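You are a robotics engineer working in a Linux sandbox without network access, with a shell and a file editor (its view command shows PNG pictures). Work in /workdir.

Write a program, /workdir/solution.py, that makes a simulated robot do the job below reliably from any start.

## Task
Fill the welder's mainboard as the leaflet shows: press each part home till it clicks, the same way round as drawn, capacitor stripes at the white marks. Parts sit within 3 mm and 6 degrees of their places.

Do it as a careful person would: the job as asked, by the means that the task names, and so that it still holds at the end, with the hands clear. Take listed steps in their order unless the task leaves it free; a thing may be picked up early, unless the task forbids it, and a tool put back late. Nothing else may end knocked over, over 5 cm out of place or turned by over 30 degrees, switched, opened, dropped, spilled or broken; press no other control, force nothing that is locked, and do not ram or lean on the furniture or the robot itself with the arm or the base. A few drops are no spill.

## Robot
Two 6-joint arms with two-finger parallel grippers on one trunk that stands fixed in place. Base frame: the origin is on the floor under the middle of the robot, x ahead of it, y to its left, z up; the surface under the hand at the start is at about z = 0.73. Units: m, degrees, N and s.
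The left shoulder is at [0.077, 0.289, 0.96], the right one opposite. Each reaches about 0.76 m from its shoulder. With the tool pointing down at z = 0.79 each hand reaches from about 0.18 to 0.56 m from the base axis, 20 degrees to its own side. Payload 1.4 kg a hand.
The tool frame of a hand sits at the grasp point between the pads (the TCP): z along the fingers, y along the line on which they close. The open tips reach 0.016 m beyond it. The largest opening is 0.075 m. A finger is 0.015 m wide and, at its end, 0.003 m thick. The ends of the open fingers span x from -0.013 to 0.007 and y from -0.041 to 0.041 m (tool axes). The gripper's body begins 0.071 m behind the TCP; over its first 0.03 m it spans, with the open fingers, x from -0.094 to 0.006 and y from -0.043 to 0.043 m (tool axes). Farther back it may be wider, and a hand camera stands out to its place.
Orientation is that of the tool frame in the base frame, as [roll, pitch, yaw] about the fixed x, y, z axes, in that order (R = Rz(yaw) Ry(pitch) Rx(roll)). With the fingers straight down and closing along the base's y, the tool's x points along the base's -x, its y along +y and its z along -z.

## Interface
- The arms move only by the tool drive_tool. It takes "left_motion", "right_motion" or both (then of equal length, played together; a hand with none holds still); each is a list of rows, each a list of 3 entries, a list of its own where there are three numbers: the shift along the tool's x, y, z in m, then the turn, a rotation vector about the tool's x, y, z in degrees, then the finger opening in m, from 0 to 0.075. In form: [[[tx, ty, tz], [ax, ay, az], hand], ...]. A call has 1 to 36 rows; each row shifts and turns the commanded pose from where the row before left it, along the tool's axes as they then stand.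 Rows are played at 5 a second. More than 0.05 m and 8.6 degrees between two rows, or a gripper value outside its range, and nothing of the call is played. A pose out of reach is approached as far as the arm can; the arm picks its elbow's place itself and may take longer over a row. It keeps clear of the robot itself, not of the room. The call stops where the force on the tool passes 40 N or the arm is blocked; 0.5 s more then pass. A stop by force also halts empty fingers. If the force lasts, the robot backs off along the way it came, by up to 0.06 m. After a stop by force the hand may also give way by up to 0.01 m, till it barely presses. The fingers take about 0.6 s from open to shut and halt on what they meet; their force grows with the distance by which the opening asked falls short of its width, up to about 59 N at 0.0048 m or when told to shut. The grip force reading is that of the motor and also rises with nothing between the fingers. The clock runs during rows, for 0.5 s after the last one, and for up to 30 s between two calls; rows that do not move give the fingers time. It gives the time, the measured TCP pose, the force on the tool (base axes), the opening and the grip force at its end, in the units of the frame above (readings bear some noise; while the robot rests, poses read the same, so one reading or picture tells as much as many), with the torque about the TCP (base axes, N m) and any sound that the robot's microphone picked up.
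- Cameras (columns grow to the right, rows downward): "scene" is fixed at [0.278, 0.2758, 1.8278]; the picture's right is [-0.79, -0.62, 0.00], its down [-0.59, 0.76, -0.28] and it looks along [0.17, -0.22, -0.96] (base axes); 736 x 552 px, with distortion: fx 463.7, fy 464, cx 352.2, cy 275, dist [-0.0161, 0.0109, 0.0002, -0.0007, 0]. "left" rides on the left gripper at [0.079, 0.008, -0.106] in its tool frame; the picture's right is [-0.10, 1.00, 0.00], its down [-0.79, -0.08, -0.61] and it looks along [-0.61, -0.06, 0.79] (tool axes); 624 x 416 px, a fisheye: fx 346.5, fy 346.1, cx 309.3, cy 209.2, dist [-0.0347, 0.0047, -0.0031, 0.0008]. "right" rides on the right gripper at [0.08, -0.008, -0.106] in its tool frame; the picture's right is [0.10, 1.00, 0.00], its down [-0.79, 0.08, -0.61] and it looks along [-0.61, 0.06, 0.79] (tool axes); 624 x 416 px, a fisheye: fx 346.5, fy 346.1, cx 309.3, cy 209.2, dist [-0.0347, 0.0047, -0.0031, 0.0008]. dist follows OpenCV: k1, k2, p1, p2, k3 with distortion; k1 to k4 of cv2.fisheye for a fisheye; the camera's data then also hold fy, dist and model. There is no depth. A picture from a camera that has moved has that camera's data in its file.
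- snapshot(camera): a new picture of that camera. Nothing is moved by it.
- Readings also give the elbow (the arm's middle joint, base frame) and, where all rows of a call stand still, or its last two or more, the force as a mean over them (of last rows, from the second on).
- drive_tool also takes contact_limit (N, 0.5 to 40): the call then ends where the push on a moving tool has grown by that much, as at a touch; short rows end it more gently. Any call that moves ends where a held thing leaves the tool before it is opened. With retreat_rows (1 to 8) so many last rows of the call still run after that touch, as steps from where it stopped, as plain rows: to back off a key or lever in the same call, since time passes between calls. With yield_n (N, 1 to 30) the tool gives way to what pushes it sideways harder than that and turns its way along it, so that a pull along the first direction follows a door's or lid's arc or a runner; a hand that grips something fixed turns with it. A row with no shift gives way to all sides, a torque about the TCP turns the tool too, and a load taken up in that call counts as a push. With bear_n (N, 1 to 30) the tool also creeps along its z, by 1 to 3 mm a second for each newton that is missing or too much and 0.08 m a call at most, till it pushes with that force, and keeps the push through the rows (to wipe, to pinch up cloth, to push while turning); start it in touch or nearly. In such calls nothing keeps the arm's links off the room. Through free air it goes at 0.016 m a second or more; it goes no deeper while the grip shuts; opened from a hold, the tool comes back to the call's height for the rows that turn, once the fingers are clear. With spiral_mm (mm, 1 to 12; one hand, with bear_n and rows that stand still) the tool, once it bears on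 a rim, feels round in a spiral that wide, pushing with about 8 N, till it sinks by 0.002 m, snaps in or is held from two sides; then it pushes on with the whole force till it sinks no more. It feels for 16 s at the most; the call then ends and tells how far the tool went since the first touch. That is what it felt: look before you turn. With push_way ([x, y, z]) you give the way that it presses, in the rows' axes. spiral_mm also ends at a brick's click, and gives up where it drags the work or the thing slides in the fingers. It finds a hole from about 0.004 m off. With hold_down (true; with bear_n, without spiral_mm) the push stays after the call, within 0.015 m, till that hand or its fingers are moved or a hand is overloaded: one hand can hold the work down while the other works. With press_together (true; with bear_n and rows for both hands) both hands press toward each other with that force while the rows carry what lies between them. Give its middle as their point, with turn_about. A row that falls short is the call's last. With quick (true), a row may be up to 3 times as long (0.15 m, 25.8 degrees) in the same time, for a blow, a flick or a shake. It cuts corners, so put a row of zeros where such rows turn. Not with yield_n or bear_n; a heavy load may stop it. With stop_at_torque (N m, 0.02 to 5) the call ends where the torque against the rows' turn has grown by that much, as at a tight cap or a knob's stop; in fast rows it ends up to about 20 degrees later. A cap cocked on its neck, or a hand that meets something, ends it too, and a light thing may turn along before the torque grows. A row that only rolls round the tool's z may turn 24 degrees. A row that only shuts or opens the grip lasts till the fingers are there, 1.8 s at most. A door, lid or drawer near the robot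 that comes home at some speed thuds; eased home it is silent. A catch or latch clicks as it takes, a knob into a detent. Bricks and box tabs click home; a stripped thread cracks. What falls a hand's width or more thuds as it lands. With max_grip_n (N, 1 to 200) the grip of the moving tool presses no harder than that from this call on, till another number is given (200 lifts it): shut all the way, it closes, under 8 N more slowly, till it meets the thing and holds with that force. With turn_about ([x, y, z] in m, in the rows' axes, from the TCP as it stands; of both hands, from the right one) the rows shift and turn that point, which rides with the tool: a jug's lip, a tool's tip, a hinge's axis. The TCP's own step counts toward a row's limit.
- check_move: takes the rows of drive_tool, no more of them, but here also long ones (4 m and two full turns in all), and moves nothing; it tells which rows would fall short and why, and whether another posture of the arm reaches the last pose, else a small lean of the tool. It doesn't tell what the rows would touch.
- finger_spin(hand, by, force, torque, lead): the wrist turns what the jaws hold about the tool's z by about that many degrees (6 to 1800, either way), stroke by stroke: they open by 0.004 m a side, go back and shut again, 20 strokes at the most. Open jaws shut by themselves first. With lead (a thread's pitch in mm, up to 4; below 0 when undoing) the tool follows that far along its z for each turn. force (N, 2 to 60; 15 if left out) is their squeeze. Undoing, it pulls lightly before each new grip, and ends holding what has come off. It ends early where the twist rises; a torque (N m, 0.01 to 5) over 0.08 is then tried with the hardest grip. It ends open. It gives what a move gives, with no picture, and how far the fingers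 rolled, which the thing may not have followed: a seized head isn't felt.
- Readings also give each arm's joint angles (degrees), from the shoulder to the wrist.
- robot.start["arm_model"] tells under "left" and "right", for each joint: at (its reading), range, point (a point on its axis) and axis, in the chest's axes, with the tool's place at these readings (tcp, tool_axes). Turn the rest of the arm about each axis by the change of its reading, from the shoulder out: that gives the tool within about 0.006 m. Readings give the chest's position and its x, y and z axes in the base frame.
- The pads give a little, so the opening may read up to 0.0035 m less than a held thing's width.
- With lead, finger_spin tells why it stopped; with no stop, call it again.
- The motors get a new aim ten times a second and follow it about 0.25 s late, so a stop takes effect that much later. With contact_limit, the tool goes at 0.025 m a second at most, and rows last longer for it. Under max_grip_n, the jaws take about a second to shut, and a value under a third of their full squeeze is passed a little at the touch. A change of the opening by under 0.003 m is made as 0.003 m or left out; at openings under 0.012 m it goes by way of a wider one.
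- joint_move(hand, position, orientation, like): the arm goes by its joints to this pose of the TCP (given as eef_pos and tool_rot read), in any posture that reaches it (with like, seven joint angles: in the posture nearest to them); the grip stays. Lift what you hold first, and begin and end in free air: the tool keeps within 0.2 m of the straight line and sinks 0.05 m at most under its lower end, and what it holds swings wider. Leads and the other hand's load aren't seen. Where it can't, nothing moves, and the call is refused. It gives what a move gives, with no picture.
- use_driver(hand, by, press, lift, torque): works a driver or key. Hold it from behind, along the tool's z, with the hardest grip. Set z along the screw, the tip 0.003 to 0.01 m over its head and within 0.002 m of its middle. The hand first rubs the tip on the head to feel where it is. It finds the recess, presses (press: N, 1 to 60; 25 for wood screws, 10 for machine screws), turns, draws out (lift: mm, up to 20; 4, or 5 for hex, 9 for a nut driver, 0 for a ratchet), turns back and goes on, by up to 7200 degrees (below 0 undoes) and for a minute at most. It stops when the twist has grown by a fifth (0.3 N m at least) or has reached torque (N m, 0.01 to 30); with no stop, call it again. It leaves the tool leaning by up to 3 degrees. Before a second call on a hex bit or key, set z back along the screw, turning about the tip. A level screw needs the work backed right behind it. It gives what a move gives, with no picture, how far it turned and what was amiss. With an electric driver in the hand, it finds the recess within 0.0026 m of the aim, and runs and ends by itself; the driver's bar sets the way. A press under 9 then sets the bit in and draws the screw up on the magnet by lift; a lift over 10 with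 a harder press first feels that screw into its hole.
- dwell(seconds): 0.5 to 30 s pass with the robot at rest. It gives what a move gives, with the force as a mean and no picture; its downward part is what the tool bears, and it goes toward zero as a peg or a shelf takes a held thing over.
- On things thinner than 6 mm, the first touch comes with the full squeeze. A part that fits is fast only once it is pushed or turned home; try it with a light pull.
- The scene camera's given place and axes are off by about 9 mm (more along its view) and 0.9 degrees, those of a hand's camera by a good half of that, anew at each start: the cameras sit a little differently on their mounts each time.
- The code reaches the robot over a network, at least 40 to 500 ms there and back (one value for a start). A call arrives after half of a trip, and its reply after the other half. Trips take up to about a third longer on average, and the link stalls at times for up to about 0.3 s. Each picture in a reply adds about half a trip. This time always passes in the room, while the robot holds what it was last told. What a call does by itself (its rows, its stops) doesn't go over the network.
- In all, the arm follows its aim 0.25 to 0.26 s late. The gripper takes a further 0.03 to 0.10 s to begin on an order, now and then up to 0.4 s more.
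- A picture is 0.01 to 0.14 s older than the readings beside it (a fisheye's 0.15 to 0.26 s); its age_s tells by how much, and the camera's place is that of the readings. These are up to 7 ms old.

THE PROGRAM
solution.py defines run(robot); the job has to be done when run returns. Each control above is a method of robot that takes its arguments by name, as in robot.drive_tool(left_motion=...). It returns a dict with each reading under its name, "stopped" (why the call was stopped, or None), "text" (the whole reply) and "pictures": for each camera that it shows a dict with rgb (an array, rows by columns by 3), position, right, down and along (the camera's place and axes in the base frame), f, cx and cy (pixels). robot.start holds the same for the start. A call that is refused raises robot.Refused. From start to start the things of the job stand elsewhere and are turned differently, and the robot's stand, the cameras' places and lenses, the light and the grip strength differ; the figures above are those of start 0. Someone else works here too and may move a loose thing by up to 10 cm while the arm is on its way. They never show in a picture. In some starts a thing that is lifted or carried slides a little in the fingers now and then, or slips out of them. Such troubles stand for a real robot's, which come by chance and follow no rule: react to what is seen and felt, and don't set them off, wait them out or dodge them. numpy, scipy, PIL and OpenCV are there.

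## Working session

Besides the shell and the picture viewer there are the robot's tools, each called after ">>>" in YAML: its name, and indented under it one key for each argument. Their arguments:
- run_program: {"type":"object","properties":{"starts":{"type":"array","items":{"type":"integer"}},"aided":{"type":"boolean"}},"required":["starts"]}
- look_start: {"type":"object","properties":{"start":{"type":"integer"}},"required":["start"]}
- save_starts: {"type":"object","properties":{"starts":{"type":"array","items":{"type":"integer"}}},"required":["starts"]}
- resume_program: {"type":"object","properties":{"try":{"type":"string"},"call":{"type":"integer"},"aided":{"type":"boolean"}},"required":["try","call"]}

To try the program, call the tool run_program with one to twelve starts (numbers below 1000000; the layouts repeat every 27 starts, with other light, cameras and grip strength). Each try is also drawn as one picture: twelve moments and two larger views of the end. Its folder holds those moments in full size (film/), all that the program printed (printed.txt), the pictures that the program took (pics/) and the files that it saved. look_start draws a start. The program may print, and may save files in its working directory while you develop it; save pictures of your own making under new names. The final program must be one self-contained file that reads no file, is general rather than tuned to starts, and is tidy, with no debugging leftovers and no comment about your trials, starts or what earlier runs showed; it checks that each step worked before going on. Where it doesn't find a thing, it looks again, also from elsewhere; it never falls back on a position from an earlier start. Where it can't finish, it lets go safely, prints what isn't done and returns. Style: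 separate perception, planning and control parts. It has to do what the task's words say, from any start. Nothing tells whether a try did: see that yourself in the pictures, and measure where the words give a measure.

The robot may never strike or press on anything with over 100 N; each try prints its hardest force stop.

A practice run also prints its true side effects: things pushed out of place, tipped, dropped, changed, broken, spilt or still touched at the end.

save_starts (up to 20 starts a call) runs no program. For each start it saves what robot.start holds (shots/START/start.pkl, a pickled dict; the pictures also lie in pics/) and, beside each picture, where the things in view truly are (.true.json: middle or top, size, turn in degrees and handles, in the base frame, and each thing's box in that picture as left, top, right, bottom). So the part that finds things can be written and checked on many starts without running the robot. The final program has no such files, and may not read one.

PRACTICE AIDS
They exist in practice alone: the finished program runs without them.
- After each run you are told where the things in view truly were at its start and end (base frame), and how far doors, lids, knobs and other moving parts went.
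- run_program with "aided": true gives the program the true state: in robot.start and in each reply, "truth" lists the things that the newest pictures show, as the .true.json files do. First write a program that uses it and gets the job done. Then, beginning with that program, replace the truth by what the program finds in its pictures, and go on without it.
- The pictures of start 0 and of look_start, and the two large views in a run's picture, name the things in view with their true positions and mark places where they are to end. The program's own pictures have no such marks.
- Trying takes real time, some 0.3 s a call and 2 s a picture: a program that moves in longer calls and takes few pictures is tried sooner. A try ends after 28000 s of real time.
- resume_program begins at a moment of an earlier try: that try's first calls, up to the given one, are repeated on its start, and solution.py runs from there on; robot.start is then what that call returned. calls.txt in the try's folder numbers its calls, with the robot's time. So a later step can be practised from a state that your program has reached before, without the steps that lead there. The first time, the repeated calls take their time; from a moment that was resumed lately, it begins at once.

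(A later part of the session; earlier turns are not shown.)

```bash
cd /workdir/dev; cat src/a_geometry.py src/b0_solids.py src/b1_shapes.py
```

```text
"""Fill the welder's mainboard in the order of its leaflet.

Geometry    rigid transforms
Shapes      the board, its parts and the hand, built from convex solids
Perception  those shapes rendered and fitted to the hand cameras' pictures
Arm model   kinematics, and their calibration against what the cameras see
Planning    grasps that can be reached and touch nothing else
Control     joint moves that make up for friction, and pushes of a set force
Job         survey, then pick, align, press and check each part

Lengths are in m and angles in radians, except in the shape tables (mm).
"""
import itertools

import cv2
import numpy as np
from scipy.spatial import ConvexHull
from scipy.spatial.transform import Rotation

MM = 0.001
DEG = np.pi / 180
UP = np.array([0.0, 0.0, 1.0])


# ---------------------------------------------------------------- Geometry

def turn(vector):
    """Rotation matrix of a rotation vector."""
    return cv2.Rodrigues(np.asarray(vector, float))[0]


def turn_vector(matrix):
    return Rotation.from_matrix(matrix).as_rotvec()


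def pose(position=(0, 0, 0), rotation=None):
    result = np.eye(4)
    result[:3, 3] = position
    if rotation is not None:
        result[:3, :3] = rotation
    return result


def inverse(frame):
    return pose(-frame[:3, :3].T @ frame[:3, 3], frame[:3, :3].T)


def apply(frame, points):
    return np.asarray(points) @ frame[:3, :3].T + frame[:3, 3]


def step_pose(step):
    """Pose of a six-vector: shift, then rotation vector."""
    return pose(step[:3], turn(step[3:]))


def step_between(a, b):
    """Six-vector that leads from pose a to pose b, in the axes of a."""
    relative = inverse(a) @ b
    return np.r_[relative[:3, 3], turn_vector(relative[:3, :3])]


def blend(a, b, share):
    return a @ step_pose(share * step_between(a, b))


def shifted(frame, shift):
    return pose(frame[:3, 3] + shift, frame[:3, :3])


def upright(position, yaw):
    return pose(position, turn(UP * yaw))


def yaw_of(frame):
    return np.arctan2(frame[1, 0] - frame[0, 1], frame[0, 0] + frame[1, 1])


def lean_of(frame):
    return np.arccos(np.clip(frame[2, 2], -1, 1))


def tool_pose(position, yaw=0.0, tilt=0.0):
    """Fingers down, then tilted away from the robot and turned by yaw."""
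    return pose(position, turn(UP * yaw) @ turn([0, np.pi - tilt, 0]))


def spread(shift, angle):
    """Information matrix of independent errors in mm and degrees."""
    sigma = np.r_[np.broadcast_to(shift, 3) * MM, np.broadcast_to(angle, 3) * DEG]
    return np.diag(sigma ** -2.0)


def adjoint(frame):
    """Matrix that takes a step in the frame's axes to the same step in its parent's."""
    result = np.zeros((6, 6))
    result[:3, :3] = result[3:, 3:] = frame[:3, :3]
    result[:3, 3:] = np.cross(frame[:3, 3], frame[:3, :3].T).T
    return result


def carried(information, frame):
    """Information on steps in the parent's axes, as information on steps in the frame's."""
    return adjoint(frame).T @ information @ adjoint(frame)


# ------------------------------------------------------------------ Shapes

class Shape:
    """Convex solids, each given as (corner points in mm, colour[, smooth axis]).

    The faces of a solid that look the same way form a patch of one colour;
    a round solid is one patch all round its smooth axis.
    """

    def __init__(self, solids):
        self.planes, self.patches, self.hulls, colours, facings, axes = [], [], [], [], [], []
        for corners, colour, *smooth in solids:
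            corners = np.asarray(corners, float) * MM
            hull = ConvexHull(corners)
            planes = hull.equations[np.unique(hull.equations.round(5), axis=0, return_index=True)[1]]
            axis = np.argmax(np.abs(planes[:, :3]) * [1, 1.01, 1.02], axis=1)
            side = 2 * axis + (planes[np.arange(len(planes)), axis] < 0)
            if smooth:
                side[axis != smooth[0]] = 6
            sides, patch = np.unique(side, return_inverse=True)
            self.planes.append(planes)
            self.patches.append(patch + len(colours))
            self.hulls.append(corners[hull.simplices])
            colours += [FIN_SHADE if colour == BRASS and s != 4 else colour for s in sides]
            facings += [planes[side == s, :3].mean(axis=0) for s in sides]
            axes += [np.eye(3)[smooth[0]] if s == 6 else np.zeros(3) for s in sides]
        self.colours = np.array(colours, np.float32)
        self.facings, self.axes = np.array(facings), np.array(axes)
        outlines = [edge_points(triangles, 40 * MM) for triangles in self.hulls]
        self.outline = np.vstack(outlines)
        self.starts = np.cumsum([0] + [len(points) for points in outlines[:-1]])

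    def normals(self, eye):
        """The way each patch faces; a round one faces the eye."""
        across = eye - self.axes * (self.axes @ eye)[:, None]
        across /= np.linalg.norm(across, axis=1, keepdims=True) + 1e-9
        return np.where(self.axes.any(axis=1, keepdims=True), across, self.facings)

    def skin(self, spacing):
        return np.vstack([edge_points(triangles, spacing) for triangles in self.hulls])


def edge_points(triangles, spacing):
    """Points along the edges of triangles, no farther apart than the spacing."""
    a, b = triangles.reshape(-1, 3), np.roll(triangles, 1, axis=1).reshape(-1, 3)
    counts = np.ceil(np.linalg.norm(b - a, axis=1) / spacing).astype(int)
    edge = np.repeat(np.arange(len(a)), counts + 1)
    share = np.concatenate([np.linspace(0, 1, count + 1) for count in counts])
    return np.unique((a[edge] + (b - a)[edge] * share[:, None]).round(6), axis=0)


def block(x, y, length, width, low, high, colour, bevel=0.0):
    half = np.array([length, width, high - low]) / 2
    signs = np.array(list(itertools.product((-1, 1), repeat=3)))
    insets = bevel * (1 - np.eye(3)) if bevel else np.zeros((1, 3))
    corners = np.vstack([signs * (half - inset) for inset in insets])
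    return corners + [x, y, (low + high) / 2], colour


def circle(radius, count=20):
    angles = np.arange(count) * 2 * np.pi / count
    return radius * np.c_[np.cos(angles), np.sin(angles)]


def post(x, y, levels, colour, count=20):
    """Upright round solid through (height, diameter) levels."""
    rings = [np.c_[circle(size / 2, count) + [x, y], np.full(count, z)] for z, size in levels]
    return np.vstack(rings), colour, 2


def rod(start, end, z, diameter, colour):
    """Round solid lying along x."""
    ring = circle(diameter / 2, 16) + [0, z]
    return np.vstack([np.c_[np.full(16, x), ring] for x in (start, end)]), colour, 0


def walls(x, y, length, width, thick, low, high, colour):
    """Four walls round an opening of this length and width."""
    return ([block(x + s * (length + thick) / 2, y, thick, width, low, high, colour) for s in (-1, 1)]
            + [block(x, y + s * (width + thick) / 2, length + 2 * thick, thick, low, high, colour)
               for s in (-1, 1)])


def collar(x, y, bore, thick, high, colour, count=16):
    inner, outer = circle(bore / 2, count), circle(bore / 2 + thick, count)
    pieces = [np.vstack([inner[[k - 1, k]], outer[[k - 1, k]]]) + [x, y] for k in range(count)]
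    return [(np.vstack([np.c_[piece, np.full(4, z)] for z in (0, high)]), colour, 2) for piece in pieces]


def row(count, pitch):
    return (np.arange(count) - (count - 1) / 2) * pitch


MAT, PCB, NAVY = (125, 160, 195), (45, 135, 70), (55, 75, 120)
BLACK, DARK, GREY, CHIP = (48, 48, 47), (42, 44, 46), (64, 65, 66), (45, 50, 56)
WHITE, METAL, SILVER, NICKEL = (230, 236, 240), (195, 195, 195), (195, 201, 204), (150, 158, 162)
GOLD, BRASS, FIN_SHADE, COPPER = (170, 135, 60), (168, 147, 85), (82, 76, 42), (170, 85, 35)
TEAL, ORANGE, YELLOW, RED = (68, 175, 168), (230, 138, 72), (203, 175, 48), (172, 62, 52)
BLUE, GREEN, WIRE = (60, 82, 133), (75, 125, 82), (155, 125, 76)
AMBER, HAZE = (205, 198, 155), (185, 179, 141)


def foot(length, width, pins, pitch):
    """The plug under a part; its bright pins mirror the mat."""
    return ([block(0, 0, length, width, 0, 6, DARK)]
            + [block(x, 0, 3, width + 0.3, 0.6, 4, MAT) for x in row(pins, pitch)])


def fuse():
    return [rod(-10.8, 10.8, 5, 9.4, WHITE)] + [rod(s * 10.8, s * 19, 5, 9.7, NICKEL) for s in (-1, 1)]


def cover():
    return walls(0, 0, 51, 49, 2.55, 0, 23, AMBER) + [block(0, 0, 51, 49, 21, 23, HAZE)]


def bridge():
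    return foot(28, 22, 3, 8.9) + [
        block(0, 0, 34, 27.8, 6, 19, DARK, 1.4), block(0, 0, 29.6, 23.4, 18, 19.3, SILVER),
        post(0, 0, [(18, 7), (20, 7)], NICKEL, 10)]


def relay():
    return foot(24, 18, 3, 7.6) + [block(0, 0, 30, 23.8, 6, 33.8, WHITE, 0.9)]


def terminal(poles, colour):
    length = 10 * poles + 1.7
    solids = foot(length - 3.7, 13, poles, 11.4 if poles == 2 else 8.1)
    solids.append(block(0, 0, length, 17.7, 6, 23, colour, 0.9))
    for x in row(poles, 10):
        solids += [post(x, 2.7, [(22, 5.6), (24.1, 5.6)], SILVER, 10), block(x, -8.85, 6.6, 0.4, 9.6, 16.5, CHIP)]
    return solids


def snubber():
    return foot(34, 13, 4, 7.2) + [block(0, 0, 40, 18.6, 6, 34.2, YELLOW, 1.8)]


def heat_sink():
    solids = walls(0, 0, 16.8, 5.8, 2.85, 0, 36, BRASS)
    for side in (-1, 1):
        solids += [block(x, side * 7.96, 1.45, 4.42, 0, 36, BRASS) for x in row(4, 7)]
        solids += [block(side * 13.6, y, 4.7, 1.45, 0, 36, BRASS) for y in row(3, 5)]
    return solids


def gate_card():
    return foot(48, 11, 6, 6.2) + [
        block(0, 0, 51.8, 13, 6, 10, DARK), block(0, 2.7, 54, 2.1, 10, 44, RED),
        block(-12, -1.25, 18.2, 7.9, 13, 28.8, YELLOW, 1), block(13, 0.8, 18, 3.8, 13, 34, CHIP)]


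def choke():
    def section(step, size):
        across, angle = circle(size, 10), step * np.pi / 8
        radius = 12.15 + across[:, 0]
        return np.c_[radius * np.sin(angle), 1.04 * across[:, 1], 28.2 - radius * np.cos(angle)]

    solids = foot(30, 16, 3, 9.6) + [block(0, 0, 36, 22, 6, 7.8, DARK)]
    for k in range(16):
        size, colour = (5.55, GREEN) if k in (0, 15) else (6.3, WIRE)
        solids.append((np.vstack([section(k, size), section(k + 1, size)]), colour))
    return solids


def transformer():
    return foot(38, 30, 4, 8.1) + [
        block(0, 0, 44, 35.8, 6, 8, DARK), block(0, 0, 42.8, 15, 8, 42.9, GREY),
        block(0, 0, 27, 34, 13, 39.3, YELLOW, 4)]


def capacitor():
    profile = ((17.75, 0.8), (17.75, 49.2), (16.7, 50.15), (14, 50.15), (14, 0.8))
    stripe = [(r * np.sin(a), -r * np.cos(a), z) for a in row(4, 0.267) for r, z in profile]
    return [post(0, 0, [(0, 34.4), (0.4, 35), (49.2, 35), (50, 33.4)], BLUE, 28),
            post(0, 0, [(49, 28), (50.1, 28)], SILVER, 24), (stripe, WHITE, 2)]


def socket(length, width, pins, pitch, colour=BLACK):
    """Socket for a foot of this size."""
    thick = 2.2 if colour == BLACK else 2.65
    length, width = length + 5.85 - 2 * thick, width + 5.95 - 2 * thick
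    return (walls(0, 0, length, width, thick, 0, 5.1, colour) + [block(0, 0, length, width, 0, 0.3, (85, 85, 88))]
            + [block(x, 0, 2.95, 0.63 * width, 0, 0.5, GOLD) for x in row(pins, pitch)])


def ring():
    marks = [block(0, -25.1, 12.1, 7.8, 0, 0.1, WHITE), block(0, -20.3, 11.4, 1.7, 1.8, 8.1, WHITE)]
    return collar(0, 0, 36.2, 2.55, 6.8, BLACK) + marks


def transistor():
    return [block(0, 0, 15.7, 4.8, 0, 20.7, BLACK)]


def fuse_plate():
    return [block(0, 0, 49.8, 47.7, 0, 3, BLACK)]


def fuse_clips():
    return [solid for x in (-14, 14) for solid in (
        block(x, 0, 6.9, 11.1, 3, 5.9, COPPER), *(block(x, y, 6.9, 2.15, 3, 11.7, COPPER) for y in (-6.6, 6.6)))]


def cradle():
    """The rails and end stands that hold the board."""
    solids = []
    for s in (-1, 1):
        solids += [block(0, s * 103.3, 369.5, 4.4, -6, 1.7, METAL), block(0, s * 97.7, 369.5, 6.8, -6, -2.5, METAL),
                   block(s * 180, 0, 29.6, 227, -32, -25.5, NAVY), block(s * 164.2, 0, 12, 204.4, -25.5, -6, NAVY)]
    return solids


def finger(side, barred):
    """One finger with its pad at y = 0; one of the two carries a cross bar."""
    def level(z, near, far, inner, outer, edge):
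        return [(near, side * inner, z), (near, side * outer, z), (far, side * edge, z), (far, side * (edge + 3), z)]

    levels = [level(16, 6.5, -6.2, 0, 2.7, 0), level(-11.3, 7.2, -28.6, 0.3, 6.8, 0.5),
              level(-25, 7.5, -41.3, 1.5, 12, 1.55), level(-53, 8.2, -67.4, 2.5, 22.7, 3.2),
              [(x, side * y, -62.1) for x in (8, -90) for y in (3.9, 23.1)]]
    solids = [(lower + upper, GREY, 2) for lower, upper in zip(levels, levels[1:])]
    if barred:
        solids += [block(-41, side * 13.5, 98, 19.2, -69.8, -62.1, GREY),
                   block(0.55, side * -15.35, 13.4, 38.5, -75, -63.4, GREY)]
    return solids


class Gripper:
    """The shapes of one hand, in its tool frame."""

    def __init__(self, hand):
        barred = 1 if hand == "left" else -1
        self.fingers = {side: Shape(finger(side, side == barred)) for side in (-1, 1)}
        self.palm = Shape([block(-38.5, 0, 89, 74.8, -95, -75.9, GREY)])

    def pieces(self, opening):
        fingers = [(shape, pose((0, side * opening / 2, 0))) for side, shape in self.fingers.items()]
        return fingers + [(self.palm, np.eye(4))]


class Kind:
    """A kind of part: x runs along it, z up from its foot, and its front faces -y.

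    size: its outer measures. plug: those of the section that mates with the board.
    pinch: y and z of the point to hold it by. tips: how far above its foot the fingers end.
    rim, home: its foot's height over the board as it enters, and when seated.
    keyed: it has a front. hollow: it goes over its socket, not into it.
    """

    def __init__(self, name, solids, size, plug, pinch, tips, rim=5, home=0, keyed=False, hollow=False):
        self.name, self.shape = name, Shape(solids)
        self.size, self.plug, self.pinch = np.array(size) * MM, np.array(plug) * MM, np.r_[0, pinch] * MM
        self.tips, self.rim, self.home = tips * MM, rim * MM, home * MM
        self.keyed, self.hollow = keyed, hollow
        self.middle = UP * self.size[2] / 2


FUSE = Kind("fuse", fuse(), (38, 10, 10), (0, 0), (0, 5), 0.5, rim=9, home=5.9)
COVER = Kind("fuse cover", cover(), (56, 54, 24), (51, 49), (0, 14), 5, rim=3, hollow=True)
BRIDGE = Kind("diode bridge", bridge(), (34, 28, 19), (28, 22), (0, 14), 8.5)
RELAY = Kind("relay", relay(), (30, 24, 34), (24, 18), (0, 21), 12)
TERMINAL_4 = Kind("four-way terminal", terminal(4, TEAL), (42, 18, 23), (38, 13), (0, 16), 9.5, keyed=True)
TERMINAL_2 = Kind("two-way terminal", terminal(2, ORANGE), (22, 18, 23), (18, 13), (0, 16), 9.5, keyed=True)
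SNUBBER = Kind("snubber", snubber(), (40, 19, 34), (34, 13), (0, 21), 12)
HEAT_SINK = Kind("heat sink", heat_sink(), (32, 20, 36), (17, 6), (0, 22), 10, rim=21, hollow=True)
CARD = Kind("gate card", gate_card(), (54, 13, 44), (48, 11), (2.7, 25), 13, keyed=True)
CHOKE = Kind("choke", choke(), (37, 22, 46), (30, 16), (0, 28), 15)
TRANSFORMER = Kind("transformer", transformer(), (44, 36, 43), (38, 30), (0, 25), 13)
CAPACITOR = Kind("capacitor", capacitor(), (35, 35, 50), (0, 35), (0, 32), 20, rim=7, keyed=True)


class Place:
    """Where a part belongs: mm to the right of the board's middle, and away from the robot."""

    def __init__(self, label, kind, right, away, solids):
        self.label, self.kind, self.shape = label, kind, Shape(solids)
        self.frame = pose((right * MM, away * MM, 0))
        self.seat = shifted(self.frame, UP * kind.home)


LEAFLET = [
    Place("F1", FUSE, -130, -46.5, fuse_clips()),
    Place("F2", FUSE, -130, -73.5, fuse_clips()),
    Place("F1 F2", COVER, -130, -60, fuse_plate()),
    Place("D1", BRIDGE, -40, 4, socket(28, 22, 3, 8.9)),
    Place("K2", RELAY, -92, 4, socket(24, 18, 3, 7.65)),
    Place("K1", RELAY, -140, 4, socket(24, 18, 3, 7.65)),
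    Place("X1", TERMINAL_4, 68, -72, socket(38, 13, 4, 8.1, TEAL)),
    Place("X2", TERMINAL_2, 134, -72, socket(18, 13, 2, 11.4, ORANGE)),
    Place("C5", SNUBBER, -56, -62, socket(34, 13, 4, 7.25)),
    Place("C6", SNUBBER, 2, -62, socket(34, 13, 4, 7.25)),
    Place("Q1", HEAT_SINK, 12, 4, transistor()),
    Place("Q2", HEAT_SINK, 60, 4, transistor()),
    Place("G1", CARD, 126, 17, socket(48.4, 11.2, 6, 6.15, WHITE)),
    Place("G2", CARD, 126, -23, socket(48.4, 11.2, 6, 6.15, WHITE)),
    Place("L1", CHOKE, 138, 66, socket(29.6, 15.8, 3, 9.6)),
    Place("T1", TRANSFORMER, 78, 66, socket(37.6, 29.7, 4, 8.1)),
    Place("C4", CAPACITOR, 18, 66, ring()),
    Place("C3", CAPACITOR, -34, 66, ring()),
    Place("C2", CAPACITOR, -86, 66, ring()),
    Place("C1", CAPACITOR, -138, 66, ring()),
]
BARE_BOARD = Shape([block(0, 0, 339.9, 200.2, -1.6, 0, PCB)])
CRADLE = Shape(cradle())
BOARD_HEIGHT = 30 * MM
KINDS = list(dict.fromkeys(place.kind for place in LEAFLET))
```

```bash
cd /workdir/dev; cat src/c0_render.py src/c1_view.py
```

```text
# -------------------------------------------------------------- Perception

class Lens:
    """A fisheye lens: points to pixels, and the ray of every pixel."""

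    def __init__(self, data):
        self.focal = np.array([data["f"], data["fy"]])
        self.centre = np.array([data["cx"], data["cy"]])
        self.dist = np.array(data["dist"], float)
        self.size = np.array(data["rgb"].shape[1::-1])
        self.rays = {fine: self.grid(fine) for fine in (1, 2)}

    def bend(self, angle):
        return angle * np.polyval(np.r_[self.dist[::-1], 1], angle ** 2)

    def grid(self, fine):
        columns, rows = (((np.arange(n * fine) + 0.5) / fine - 0.5) for n in self.size)
        pixels = np.stack(np.meshgrid(columns, rows), axis=-1)
        return np.ascontiguousarray(np.moveaxis(self.ray(pixels), -1, 0), np.float32)

    def ray(self, pixels):
        flat = (np.asarray(pixels) - self.centre) / self.focal
        radius = np.linalg.norm(flat, axis=-1, keepdims=True) + 1e-9
        angles = np.linspace(0, 1.4, 2000)
        angle = np.interp(radius, self.bend(angles), angles)
        return np.concatenate([flat / radius * np.sin(angle), np.cos(angle)], axis=-1)

    def project(self, points):
        radius = np.hypot(points[..., 0], points[..., 1]) + 1e-9
        angle = np.minimum(np.arctan2(radius, points[..., 2]), 1.4)
        return self.centre + self.focal * points[..., :2] * (self.bend(angle) / radius)[..., None]

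    def flow(self, frame, points):
        """Pixel motion of a body's points for a small step of its pose."""
        seen = apply(frame, points)
        pixels = self.project(seen)
        slope = np.stack([self.project(seen + 1e-5 * axis) - pixels for axis in frame[:3, :3].T], -1) / 1e-5
        return np.concatenate([slope, np.cross(points[:, None], slope)], axis=-1)

    def window(self, points, margin):
        """Left, top, right and bottom of the pixels that hold these points."""
        pixels = self.project(points)
        low = np.clip(np.floor(pixels.min(axis=0)) - margin, 0, self.size)
        high = np.clip(np.ceil(pixels.max(axis=0)) + margin, 0, self.size)
        return np.r_[low, high].astype(int)


class Body:
    """Shapes that move as one, with their pose in the camera's frame."""

    def __init__(self, pieces, frame):
        self.pieces = pieces
        self.frame = frame

    def points(self):
        return np.vstack([apply(self.frame @ place, shape.outline) for shape, place in self.pieces])


class Rendering:
    """Which patch of which body each ray of a window meets first."""

    def __init__(self, lens, bodies, window, up, fine):
        self.window, self.fine = window, fine
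        left, top, right, bottom = window * fine
        self.rays = lens.rays[fine][:, top:bottom, left:right]
        self.nearness = np.zeros(self.rays.shape[1:], np.float32)
        self.patch = np.zeros(self.rays.shape[1:], np.int32)
        self.backdrop = None
        paints, lights, owners = [np.float32([MAT])], [[1.0]], [-1]
        for index, body in enumerate(bodies):
            for shape, place in body.pieces:
                frame = body.frame @ place
                self.draw(lens, shape, frame, len(owners))
                paints.append(shape.colours)
                lights.append(shape.normals(inverse(frame)[:3, 3]) @ frame[:3, :3].T @ up)
                owners += [index] * len(shape.colours)
        self.paints = np.vstack(paints)
        shading = np.stack([np.interp(np.concatenate(lights), (-1, 0, 1), channel) for channel in SHADING], axis=1)
        self.colours = np.float32(self.paints * shading)
        self.owners = np.array(owners)

    def draw(self, lens, shape, frame, first):
        pixels = (lens.project(apply(frame, shape.outline)) - self.window[:2]) * self.fine
        size = self.patch.shape[::-1]
        lows = np.clip(np.minimum.reduceat(pixels, shape.starts) - 2 * self.fine, 0, size).astype(int)
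        highs = np.clip(np.maximum.reduceat(pixels, shape.starts) + 3 * self.fine, 0, size).astype(int)
        eye = inverse(frame)[:3, 3]
        for solid in np.flatnonzero((highs > lows).all(axis=1)):
            planes = shape.planes[solid]
            height = planes[:, :3] @ eye + planes[:, 3]
            front = height > 0
            if not front.any():
                continue
            area = np.s_[lows[solid, 1]:highs[solid, 1], lows[solid, 0]:highs[solid, 0]]
            rays = self.rays[(slice(None),) + area]
            slopes = (planes[:, :3] @ frame[:3, :3].T / -height[:, None]).astype(np.float32)
            flat = rays.reshape(3, -1)
            entries, exits = slopes[front] @ flat, slopes[~front] @ flat
            entry = entries.min(axis=0)
            hit = entry > np.maximum(exits.max(axis=0), self.nearness[area].ravel())
            mask = hit.reshape(rays.shape[1:])
            self.nearness[area][mask] = entry[hit]
            self.patch[area][mask] = first + shape.patches[solid][front][entries[:, hit].argmin(axis=0)]

    def coarse(self, values):
        return values[::self.fine, ::self.fine]

    def mask(self, index):
        return self.owners[self.coarse(self.patch)] == index

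    def paint(self, colours):
        image = np.take(colours, self.patch, axis=0)
        if self.backdrop is not None:
            image += self.backdrop * (self.patch == 0)[..., None]
        if self.fine > 1:
            image = cv2.resize(image, None, fx=1 / self.fine, fy=1 / self.fine, interpolation=cv2.INTER_AREA)
        return blurred(image, LENS_BLUR)

    def match_colours(self, image, slack):
        """Patch colours as this picture shows them, given so many pixels of misfit."""
        patch = self.patch
        inside = np.ones(patch.shape, np.uint8)
        inside[1:] &= patch[1:] == patch[:-1]
        inside[:, 1:] &= patch[:, 1:] == patch[:, :-1]
        depth = self.coarse(cv2.distanceTransform(inside, cv2.DIST_L2, 3)) / self.fine + 0.3
        weight = np.minimum(depth / (1.5 * slack), 1).ravel() ** 3
        labels = self.coarse(patch).ravel()
        area = np.bincount(labels, weight, len(self.colours))[:, None]
        stiffness = 6 * slack ** 2
        colours = self.colours.copy()
        self.match_backdrop(image - colours[0], (weight * (labels == 0)).reshape(depth.shape), slack)
        for _ in range(2):
            error = (image - self.paint(colours)).reshape(-1, 3)
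            total = np.stack([np.bincount(labels, weight * e, len(colours)) for e in error.T], axis=1)
            colours += (total + stiffness * (self.colours - colours)) / (area + stiffness)
        return colours

    def match_backdrop(self, tint, weight, slack):
        """What no body covers is continued from the picture round it."""
        stack = np.dstack([tint * weight[..., None], weight]).astype(np.float32)
        small = cv2.resize(stack, None, fx=0.25, fy=0.25, interpolation=cv2.INTER_AREA)
        small = blurred(small, 0.6 + 0.4 * slack) + 0.01 * blurred(small, 4 + slack)
        self.backdrop = cv2.resize(small[..., :3] / (small[..., 3:] + 1e-5), self.patch.shape[::-1])

    def nearest(self, reach):
        """Per pixel, the nearest body within reach and its distance."""
        key = np.floor(self.coarse(self.nearness) * 1000) * 64 + self.owners[self.coarse(self.patch)] + 1
        key = cv2.dilate(key.astype(np.float32), np.ones((2 * reach + 1,) * 2, np.uint8))
        return key % 64 - 1, 1000 / np.maximum(key // 64, 1)


LENS_BLUR = 0.85
# Red, green and blue light on faces that look down, sideways and up.
SHADING = ((0.3, 0.54, 1.0), (0.34, 0.58, 1.0), (0.4, 0.63, 1.0))


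def blurred(image, sigma):
    return cv2.GaussianBlur(image, (0, 0), sigma, borderType=cv2.BORDER_REPLICATE)


def contrast(image, scale):
    """The picture's structure at one scale, free of slow changes in the light."""
    return blurred(image, scale) - blurred(image, 3 * scale + 1)


def crop(image, window):
    return image[window[1]:window[3], window[0]:window[2]]


class Fit:
    """A body's pose as found in a picture, how certain it is and how well it matches."""

    def __init__(self, frame, information=None, likeness=0.0, support=0):
        self.frame = frame
        self.information = np.zeros((6, 6)) if information is None else information
        self.likeness = likeness
        self.support = support


class Picture:
    """A hand camera's picture, to which bodies are fitted."""

    def __init__(self, lens, rgb, up):
        self.lens, self.up = lens, up
        self.image = rgb.astype(np.float32)

    def compare(self, bodies, index, scale, margin=0):
        """Rendering round one body, with the picture and the model at this scale."""
        window = self.lens.window(bodies[index].points(), int(4 * scale + 6 + margin))
        size = window[2:] - window[:2]
        if size.min() < 12:
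            return None
        view = Rendering(self.lens, bodies, window, self.up, 2 if size.prod() < 40000 and scale < 2 else 1)
        image = crop(self.image, window)
        model = view.paint(view.match_colours(image, scale + margin))
        return view, contrast(image, scale), contrast(model, scale)

    def fit(self, bodies, index, prior, scales, expected=None):
        """Move one body till it matches the picture, from coarse scales to fine ones."""
        expected = bodies[index].frame if expected is None else expected
        for scale in scales:
            result = self.fit_once(bodies, index, expected, prior, scale)
            bodies[index].frame = result.frame
        return result

    def fit_once(self, bodies, index, expected, prior, scale):
        frame = bodies[index].frame
        compared = self.compare(bodies, index, scale)
        if compared is None:
            return Fit(frame)
        view, seen, model = compared
        owner, distance = view.nearest(int(1.5 * scale + 1.5))
        slope = np.stack([cv2.Sobel(model, -1, *order, scale=1 / 8) for order in ((1, 0), (0, 1))], axis=-1)
        strength = np.einsum("yxcd,yxcd->yx", slope, slope)
        usable = np.zeros(owner.shape, bool)
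        stride = max(1, int(scale / 1.4))
        usable[2:-2:stride, 2:-2:stride] = True
        rows, columns = np.nonzero(usable & (owner == index) & (strength > (3.0 / scale) ** 2))
        if len(rows) < 20:
            return Fit(frame)
        thinning = len(rows) // 9000 + 1
        rows, columns = rows[::thinning], columns[::thinning]
        rays = crop(np.moveaxis(self.lens.rays[1], 0, -1), view.window)[rows, columns]
        points = apply(inverse(frame), rays * distance[rows, columns, None])
        slope, strength, wanted = slope[rows, columns], strength[rows, columns], model[rows, columns]
        jacobian = slope @ self.lens.flow(frame, points)
        variance = 2.0 ** 2 + strength * (0.35 * scale) ** 2
        share = thinning * stride ** 2 / (25 * scale)
        for _ in range(8):
            pixels = (self.lens.project(apply(frame, points)) - view.window[:2]).astype(np.float32)
            found = cv2.remap(seen, pixels[:, None], None, cv2.INTER_LINEAR, borderMode=cv2.BORDER_REPLICATE)[:, 0]
            error = found - wanted
            weight = share / (variance + 0.25 * (error ** 2).sum(axis=1))
            weighted = (jacobian * weight[:, None, None]).reshape(-1, 6)
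            information = weighted.T @ jacobian.reshape(-1, 6)
            gradient = weighted.T @ error.ravel() + prior @ step_between(expected, frame)
            frame = frame @ step_pose(-np.linalg.solve(information + prior, gradient))
        even = 1 / variance[:, None]
        likeness = (even * found * wanted).sum() / np.sqrt((even * found ** 2).sum() * (even * wanted ** 2).sum() + 1e-9)
        return Fit(frame, information, likeness, len(rows) * thinning * stride ** 2)

    def slide(self, bodies, index, reach, scale):
        """Shift one body across the view, by up to reach pixels, to its best match."""
        compared = self.compare(bodies, index, scale, reach)
        if compared is None:
            return
        view, seen, model = compared
        owner, distance = view.nearest(int(1.5 * scale + 1.5))
        mine = owner == index
        if mine.sum() < 30:
            return
        seen, model = (image / np.sqrt(np.linalg.norm(image, axis=2, keepdims=True) + 4) for image in (seen, model))
        padded = cv2.copyMakeBorder(seen, *[reach] * 4, cv2.BORDER_CONSTANT)
        score = cv2.matchTemplate(padded, model * mine[..., None], cv2.TM_CCORR)
        shift = np.array(cv2.minMaxLoc(score)[3]) - reach
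        middle = np.argwhere(mine).mean(axis=0)[::-1] + view.window[:2]
        move = (self.lens.ray(middle + shift) - self.lens.ray(middle)) * np.median(distance[mine])
        bodies[index].frame = shifted(bodies[index].frame, move)


HERE = np.eye(4)
TABLE = 0.73
WORK_AREA = np.array([[0.24, -0.62], [0.72, 0.62]])
SIGHT = 0.42
UNLIKE = 9.0


class Item:
    """A loose part and where it was last seen."""

    def __init__(self, kind, frame):
        self.kind, self.frame = kind, frame
        self.merit = self.likeness = self.fill = 0.0

    def centre(self):
        return apply(self.frame, self.kind.middle)


class Scene:
    """What is known of the board and its parts."""

    def __init__(self):
        self.board = None
        self.filled = []
        self.loose = []

    def move_board(self, board):
        """Take a better estimate of the board's pose; the parts were placed by it."""
        for item in self.loose:
            item.frame = board @ inverse(self.board) @ item.frame
        self.board = board

    def missing(self, kind):
        """How many parts of this kind are neither on the board nor known to lie somewhere."""
        wanted = sum(place.kind is kind and place not in self.filled for place in LEAFLET)
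        return wanted - sum(item.kind is kind for item in self.loose)

    def table(self):
        return TABLE if self.board is None else self.board[2, 3] - BOARD_HEIGHT

    def board_pieces(self):
        return ([(BARE_BOARD, HERE)] + [(place.shape, place.frame) for place in LEAFLET]
                + [(place.kind.shape, place.seat) for place in self.filled])


def in_work_area(points):
    return ((points[..., :2] > WORK_AREA[0]) & (points[..., :2] < WORK_AREA[1])).all(axis=-1)


def disc(radius):
    return cv2.getStructuringElement(cv2.MORPH_ELLIPSE, (2 * radius + 1,) * 2)


def tones(image):
    return np.log(np.asarray(image, np.float32) + 30)


def mismatch(seen, expected, shade, tint):
    """How unlike two colours are, given their leeway in brightness and in hue."""
    difference = tones(seen) - tones(expected)
    light = difference.mean(axis=-1)
    hue = ((difference - light[..., None]) ** 2).sum(axis=-1)
    return np.minimum((light / shade) ** 2 + hue / tint ** 2, UNLIKE)


def surface(image, region, colour):
    """A plain surface's colour across the picture, continued under what lies on it."""
    small = cv2.resize(image, None, fx=0.25, fy=0.25, interpolation=cv2.INTER_AREA)
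    region = cv2.resize(np.float32(region), None, fx=0.25, fy=0.25, interpolation=cv2.INTER_AREA) > 0.99
    plain = np.float32(colour)
    for shade, tint, reach in ((0.3, 0.07, 10), (0.16, 0.05, 6), (0.13, 0.04, 4), (0.12, 0.035, 3)):
        weight = np.float32(region * (1 - mismatch(small, plain, shade, tint) / UNLIKE) ** 2 + 1e-6)
        stack = np.dstack([small * weight[..., None], weight])
        stack = blurred(stack, reach) + 0.01 * blurred(stack, 4 * reach)
        plain = stack[..., :3] / stack[..., 3:]
    return cv2.resize(plain, image.shape[1::-1])


class View(Picture):
    """A hand camera's picture with its place in the room."""

    def __init__(self, lens, rgb, tool, mount, hand_pieces):
        super().__init__(lens, rgb, UP)
        self.hand = Body(hand_pieces, mount)
        self.whole = np.r_[0, 0, lens.size]
        self.hold(tool, mount)
        self.balance()

    def hold(self, tool, mount):
        """Set the tool's pose in the room, and before the camera."""
        self.camera, self.mount = tool @ inverse(mount), mount
        self.up, self.hand.frame = self.camera[2, :3], mount

    def balance(self):
        """Scale the colours so that the mat has its usual one."""
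        image = self.image[::4, ::4]
        red, green, blue = np.moveaxis(image, -1, 0)
        mat = (blue > 1.15 * red) & (blue > green) & (green > 0.72 * blue) & (blue > 80) & (blue < 250)
        if mat.sum() > 200:
            self.image *= np.float32(MAT) / np.median(image[mat], axis=0)

    def body(self, pieces, frame):
        return Body(pieces, inverse(self.camera) @ frame)

    def part(self, item):
        return self.body([(item.kind.shape, HERE)], item.frame)

    def fixtures(self, scene):
        return [self.body(scene.board_pieces(), scene.board), self.body([(CRADLE, HERE)], scene.board), self.hand]

    def scenery(self, scene, without=None):
        return self.fixtures(scene) + [self.part(item) for item in scene.loose if item is not without]

    def ground(self, pixels, height):
        """Where the rays through these pixels meet a level plane."""
        rays = self.lens.ray(pixels) @ self.camera[:3, :3].T
        return self.camera[:3, 3] + rays * (height - self.camera[2, 3]) / np.minimum(rays[..., 2:], -0.05)

    def pixel(self, point):
        return self.lens.project(apply(inverse(self.camera), point))

    def exposure(self, body, others):
        """The share of a body that is in the picture and not hidden."""
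        pixels = self.lens.project(body.points())
        window = self.lens.window(body.points(), 1)
        if (window[2:] - window[:2]).min() < 4:
            return 0.0
        shown, alone = (Rendering(self.lens, bodies, window, self.up, 1).mask(0).sum()
                        for bodies in ([body] + others, [body]))
        return shown / max(alone, 1) * ((pixels > 0) & (pixels < self.lens.size)).all(axis=1).mean()

    def find_mount(self, expected, prior):
        """Where the tool truly sits before the camera, from the fingers' outline."""
        fits = []
        for depth in (-7 * MM, 0, 7 * MM):
            bodies = [Body(self.hand.pieces, shifted(self.mount, UP * depth))]
            self.slide(bodies, 0, 24, 3)
            fits.append(self.fit(bodies, 0, prior, (6, 4, 3, 3, 2, 2, 1.5, 1, 1), expected))
        return max(fits, key=lambda fit: fit.likeness)

    def guess_board(self):
        """The board's rough pose, from the large green areas of the picture."""
        red, green, blue = np.moveaxis(blurred(self.image, 1.5), -1, 0)
        mask = np.uint8((green > 1.35 * red) & (green > 1.25 * blue) & (green > 50))
        _, labels, stats, middles = cv2.connectedComponentsWithStats(cv2.morphologyEx(mask, cv2.MORPH_OPEN, disc(2)))
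        areas = np.r_[0, stats[1:, cv2.CC_STAT_AREA]] * in_work_area(self.ground(middles, TABLE + BOARD_HEIGHT))
        if areas.max() < 2000:
            return None
        points = self.ground(np.argwhere((areas > 0.08 * areas.max())[labels])[:, ::-1], TABLE + BOARD_HEIGHT)
        centre, _, angle = cv2.minAreaRect(np.float32(points[:, :2]))
        return upright((*centre, TABLE + BOARD_HEIGHT), ((angle + 45) % 90 - 135) * DEG)

    def fit_board(self, scene, rough=False, extra=()):
        """The board's pose before the camera."""
        bodies = self.scenery(scene) + list(extra)
        if rough:
            whole = [Body(bodies[0].pieces + bodies[1].pieces, bodies[0].frame), self.hand]
            self.slide(whole, 0, 60, 5)
            bodies[0].frame = self.fit(whole, 0, spread(20, 5), (8, 6, 4, 3)).frame
        for scale in (3, 1.8, 1):
            bodies[1].frame = bodies[0].frame
            fit = self.fit(bodies, 0, spread(5, 1.5), (scale,))
        return fit

    def fit_item(self, item, others, prior, reach=0, scales=(4, 2.5, 1.5, 1)):
        """A part's pose in the room; the prior is in the room's axes."""
        bodies = [self.part(item)] + others
        if reach:
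            self.slide(bodies, 0, reach, 2.5)
            self.keep_height(bodies[0], item)
        fit = self.fit(bodies, 0, carried(prior, pose(rotation=item.frame[:3, :3])), scales)
        fit.frame = self.camera @ fit.frame
        return fit

    def keep_height(self, body, item):
        """Move a body along its ray, back to the item's height."""
        seen = apply(body.frame, item.kind.middle)
        share = (item.centre()[2] - self.camera[2, 3]) / min(self.camera[2, :3] @ seen, -0.02)
        body.frame = shifted(body.frame, seen * (share - 1))


class Search:
    """Finds the loose parts in a view: what the bare scene doesn't explain is matched to them."""

    def __init__(self, view, scene):
        self.view, self.scene = view, scene
        self.bodies = view.fixtures(scene)
        drawn = Rendering(view.lens, self.bodies, view.whole, view.up, 1)
        points = view.ground(np.dstack(np.meshgrid(*map(np.arange, view.lens.size))), scene.table())[..., :2]
        near = in_work_area(points) & (np.linalg.norm(points - view.camera[:2, 3], axis=-1) < SIGHT)
        on_mat, on_board = drawn.patch == 0, (drawn.paints == PCB).all(axis=1)[drawn.patch]
        self.novelty = mismatch(view.image, drawn.paint(drawn.match_colours(view.image, 1.5)), 0.3, 0.1)
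        for region, colour, tint in ((on_mat, MAT, 0.035), (on_board, PCB, 0.07)):
            plain = surface(view.image, region & near, colour)
            shade = np.where(view.image.sum(axis=-1) < plain.sum(axis=-1), 0.17, 0.09)
            self.novelty[region] = mismatch(view.image, plain, shade, tint)[region]
        table = self.table_top(points, on_mat & near & (mismatch(view.image, MAT, 0.3, 0.06) < 4))
        self.on_mat, self.on_board = (cv2.erode(np.uint8(region & near), disc(2)) > 0
                                      for region in (on_mat & table, on_board))

    @staticmethod
    def table_top(points, mat):
        """Pixels that lie within the outline of the mat."""
        mat = cv2.erode(np.uint8(mat), disc(2)) > 0
        cells = np.clip((points - WORK_AREA[0]) / (2 * MM), 0, 999).astype(np.int32)
        plan = np.zeros((1000, 1000), np.uint8)
        if mat.any():
            cv2.fillConvexPoly(plan, cv2.convexHull(cells[mat]), 1)
        return plan[cells[..., 1], cells[..., 0]] > 0

    def update(self):
        """Follow the known parts that are in view, and forget those that have gone."""
        view, scene, confirmed = self.view, self.scene, []
        for item in sorted(scene.loose, key=self.distance):
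            others = view.scenery(scene, item)
            if self.distance(item) > SIGHT or view.exposure(view.part(item), others) < 0.75:
                continue
            found = self.refined(item, others, reach=14)
            if found.likeness > 0.5 and found.fill > 0.1 and not self.overlaps(found, item):
                item.frame, item.likeness = found.frame, found.likeness
                confirmed.append(item)
            else:
                scene.loose.remove(item)
        return confirmed

    def discover(self, poses, region):
        """Add to the scene the parts that lie in a region, each in one of its given poses."""
        view, found = self.view, []
        left = np.float32(region & (self.novelty > 0.6 * UNLIKE))
        for item in self.scene.loose:
            left[self.covered(item)] = 0
        for _ in range(20):
            _, strength, _, seed = cv2.minMaxLoc(blurred(left, 3.5) * left)
            if strength < 0.55:
                break
            item = self.explain(np.array(seed), poses)
            cv2.circle(left, seed, 12, 0, -1)
            if item and self.believable(item):
                left[self.covered(item)] = 0
                if self.stands_out(item):
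                    self.scene.loose.append(item)
                    found.append(item)
        return found

    def distance(self, item):
        return np.linalg.norm(item.centre() - self.view.camera[:3, 3])

    def covered(self, item, margin=4):
        drawn = Rendering(self.view.lens, [self.view.part(item)], self.view.whole, self.view.up, 1)
        return cv2.dilate(np.uint8(drawn.mask(0)), disc(margin)) > 0

    def stands_out(self, item):
        """Whether a part is in full view, and more than a piece of some larger thing."""
        view = self.view
        around = self.covered(item, 9) & ~self.covered(item)
        for other in self.scene.loose:
            around &= ~self.covered(other)
        return (around.any() and (self.novelty[around] > 0.6 * UNLIKE).mean() < 0.4
                and view.exposure(view.part(item), view.scenery(self.scene)) > 0.75 and not self.overlaps(item))

    @staticmethod
    def believable(item):
        return item.likeness > 0.72 and item.fill > 0.25

    def overlaps(self, item, former=None):
        return any(np.linalg.norm(item.centre() - other.centre()) < 0.4 * (min(item.kind.size) + min(other.kind.size))
                   for other in self.scene.loose if other is not former)

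    def explain(self, seed, poses):
        """The part that best accounts for the pixels round a seed."""
        guesses = [sorted((self.placed(kind, frame, seed) for frame in frames), key=lambda item: -item.merit)[:2]
                   for kind, frames in poses.items()]
        leading = sorted(guesses, key=lambda pair: -pair[0].merit)[:3]
        others = self.view.scenery(self.scene)
        fitted = [self.refined(item, others) for pair in leading for item in pair if item.merit > 0]
        return max(fitted, key=lambda item: item.merit, default=None)

    def placed(self, kind, frame, seed):
        """A part in this attitude, moved round the seed to where its colours match best."""
        view = self.view
        height = apply(frame, kind.middle)[2]
        item = Item(kind, shifted(frame, view.ground(seed, height) - apply(frame, kind.middle)))
        body = view.part(item)
        reach = int(0.4 * np.ptp(view.lens.project(body.points()), axis=0).max()) + 2
        _, item.merit, _, best = cv2.minMaxLoc(self.gains([body], reach)[0])
        item.frame = shifted(item.frame, view.ground(seed + best - reach, height) - item.centre())
        return item

    def gains(self, bodies, reach):
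        """By how many pixels the first body explains the picture better, at each shift; and its area."""
        view = self.view
        window = view.lens.window(bodies[0].points(), 1)
        total = np.zeros((2 * reach + 1,) * 2, np.float32)
        if (window[2:] - window[:2]).min() < 4:
            return total, 1
        drawn = Rendering(view.lens, bodies, window, view.up, 1)
        size, middle = tuple(window[2:] - window[:2] + 2 * reach), tuple((window[2:] + window[:2] - 1) / 2)
        image, novelty = (cv2.getRectSubPix(np.float32(layer), size, middle) for layer in (view.image, self.novelty))
        shown = drawn.mask(0)
        levels = np.round(drawn.colours[:, 0] / drawn.paints[:, 0] * 3)
        classes = np.unique(np.c_[drawn.paints, levels], axis=0, return_inverse=True)[1].ravel()[drawn.patch]
        for index in np.unique(classes[shown]):
            mask = shown & (classes == index)
            colour = drawn.colours[drawn.patch[mask]].mean(axis=0)
            gain = novelty - mismatch(image, colour, 0.27, 0.075 + 0.3 * tones(colour).std()) - 1
            total += cv2.matchTemplate(np.float32(gain), np.float32(mask), cv2.TM_CCORR)
        return total / UNLIKE, max(shown.sum(), 1)

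    def refined(self, item, others, reach=0):
        """The item fitted to the picture; its merit is the area that it explains, by how well."""
        fit = self.view.fit_item(item, others, spread((8, 8, 2.5), (1, 1, 20)), reach, (3, 2, 1.3, 1))
        item = Item(item.kind, fit.frame)
        gain, area = self.gains([self.view.part(item)] + others, 0)
        item.likeness, item.fill = fit.likeness, gain[0, 0] / area
        item.merit = gain[0, 0] * max(fit.likeness - 0.5, 0) ** 2
        return item


def standing_poses(kinds, table):
    """Upright poses in which the parts are laid out."""
    return {kind: [upright(UP * table, (yaw - 90) * DEG) for yaw in (-36, -12, 12, 36)] for kind in kinds}
```

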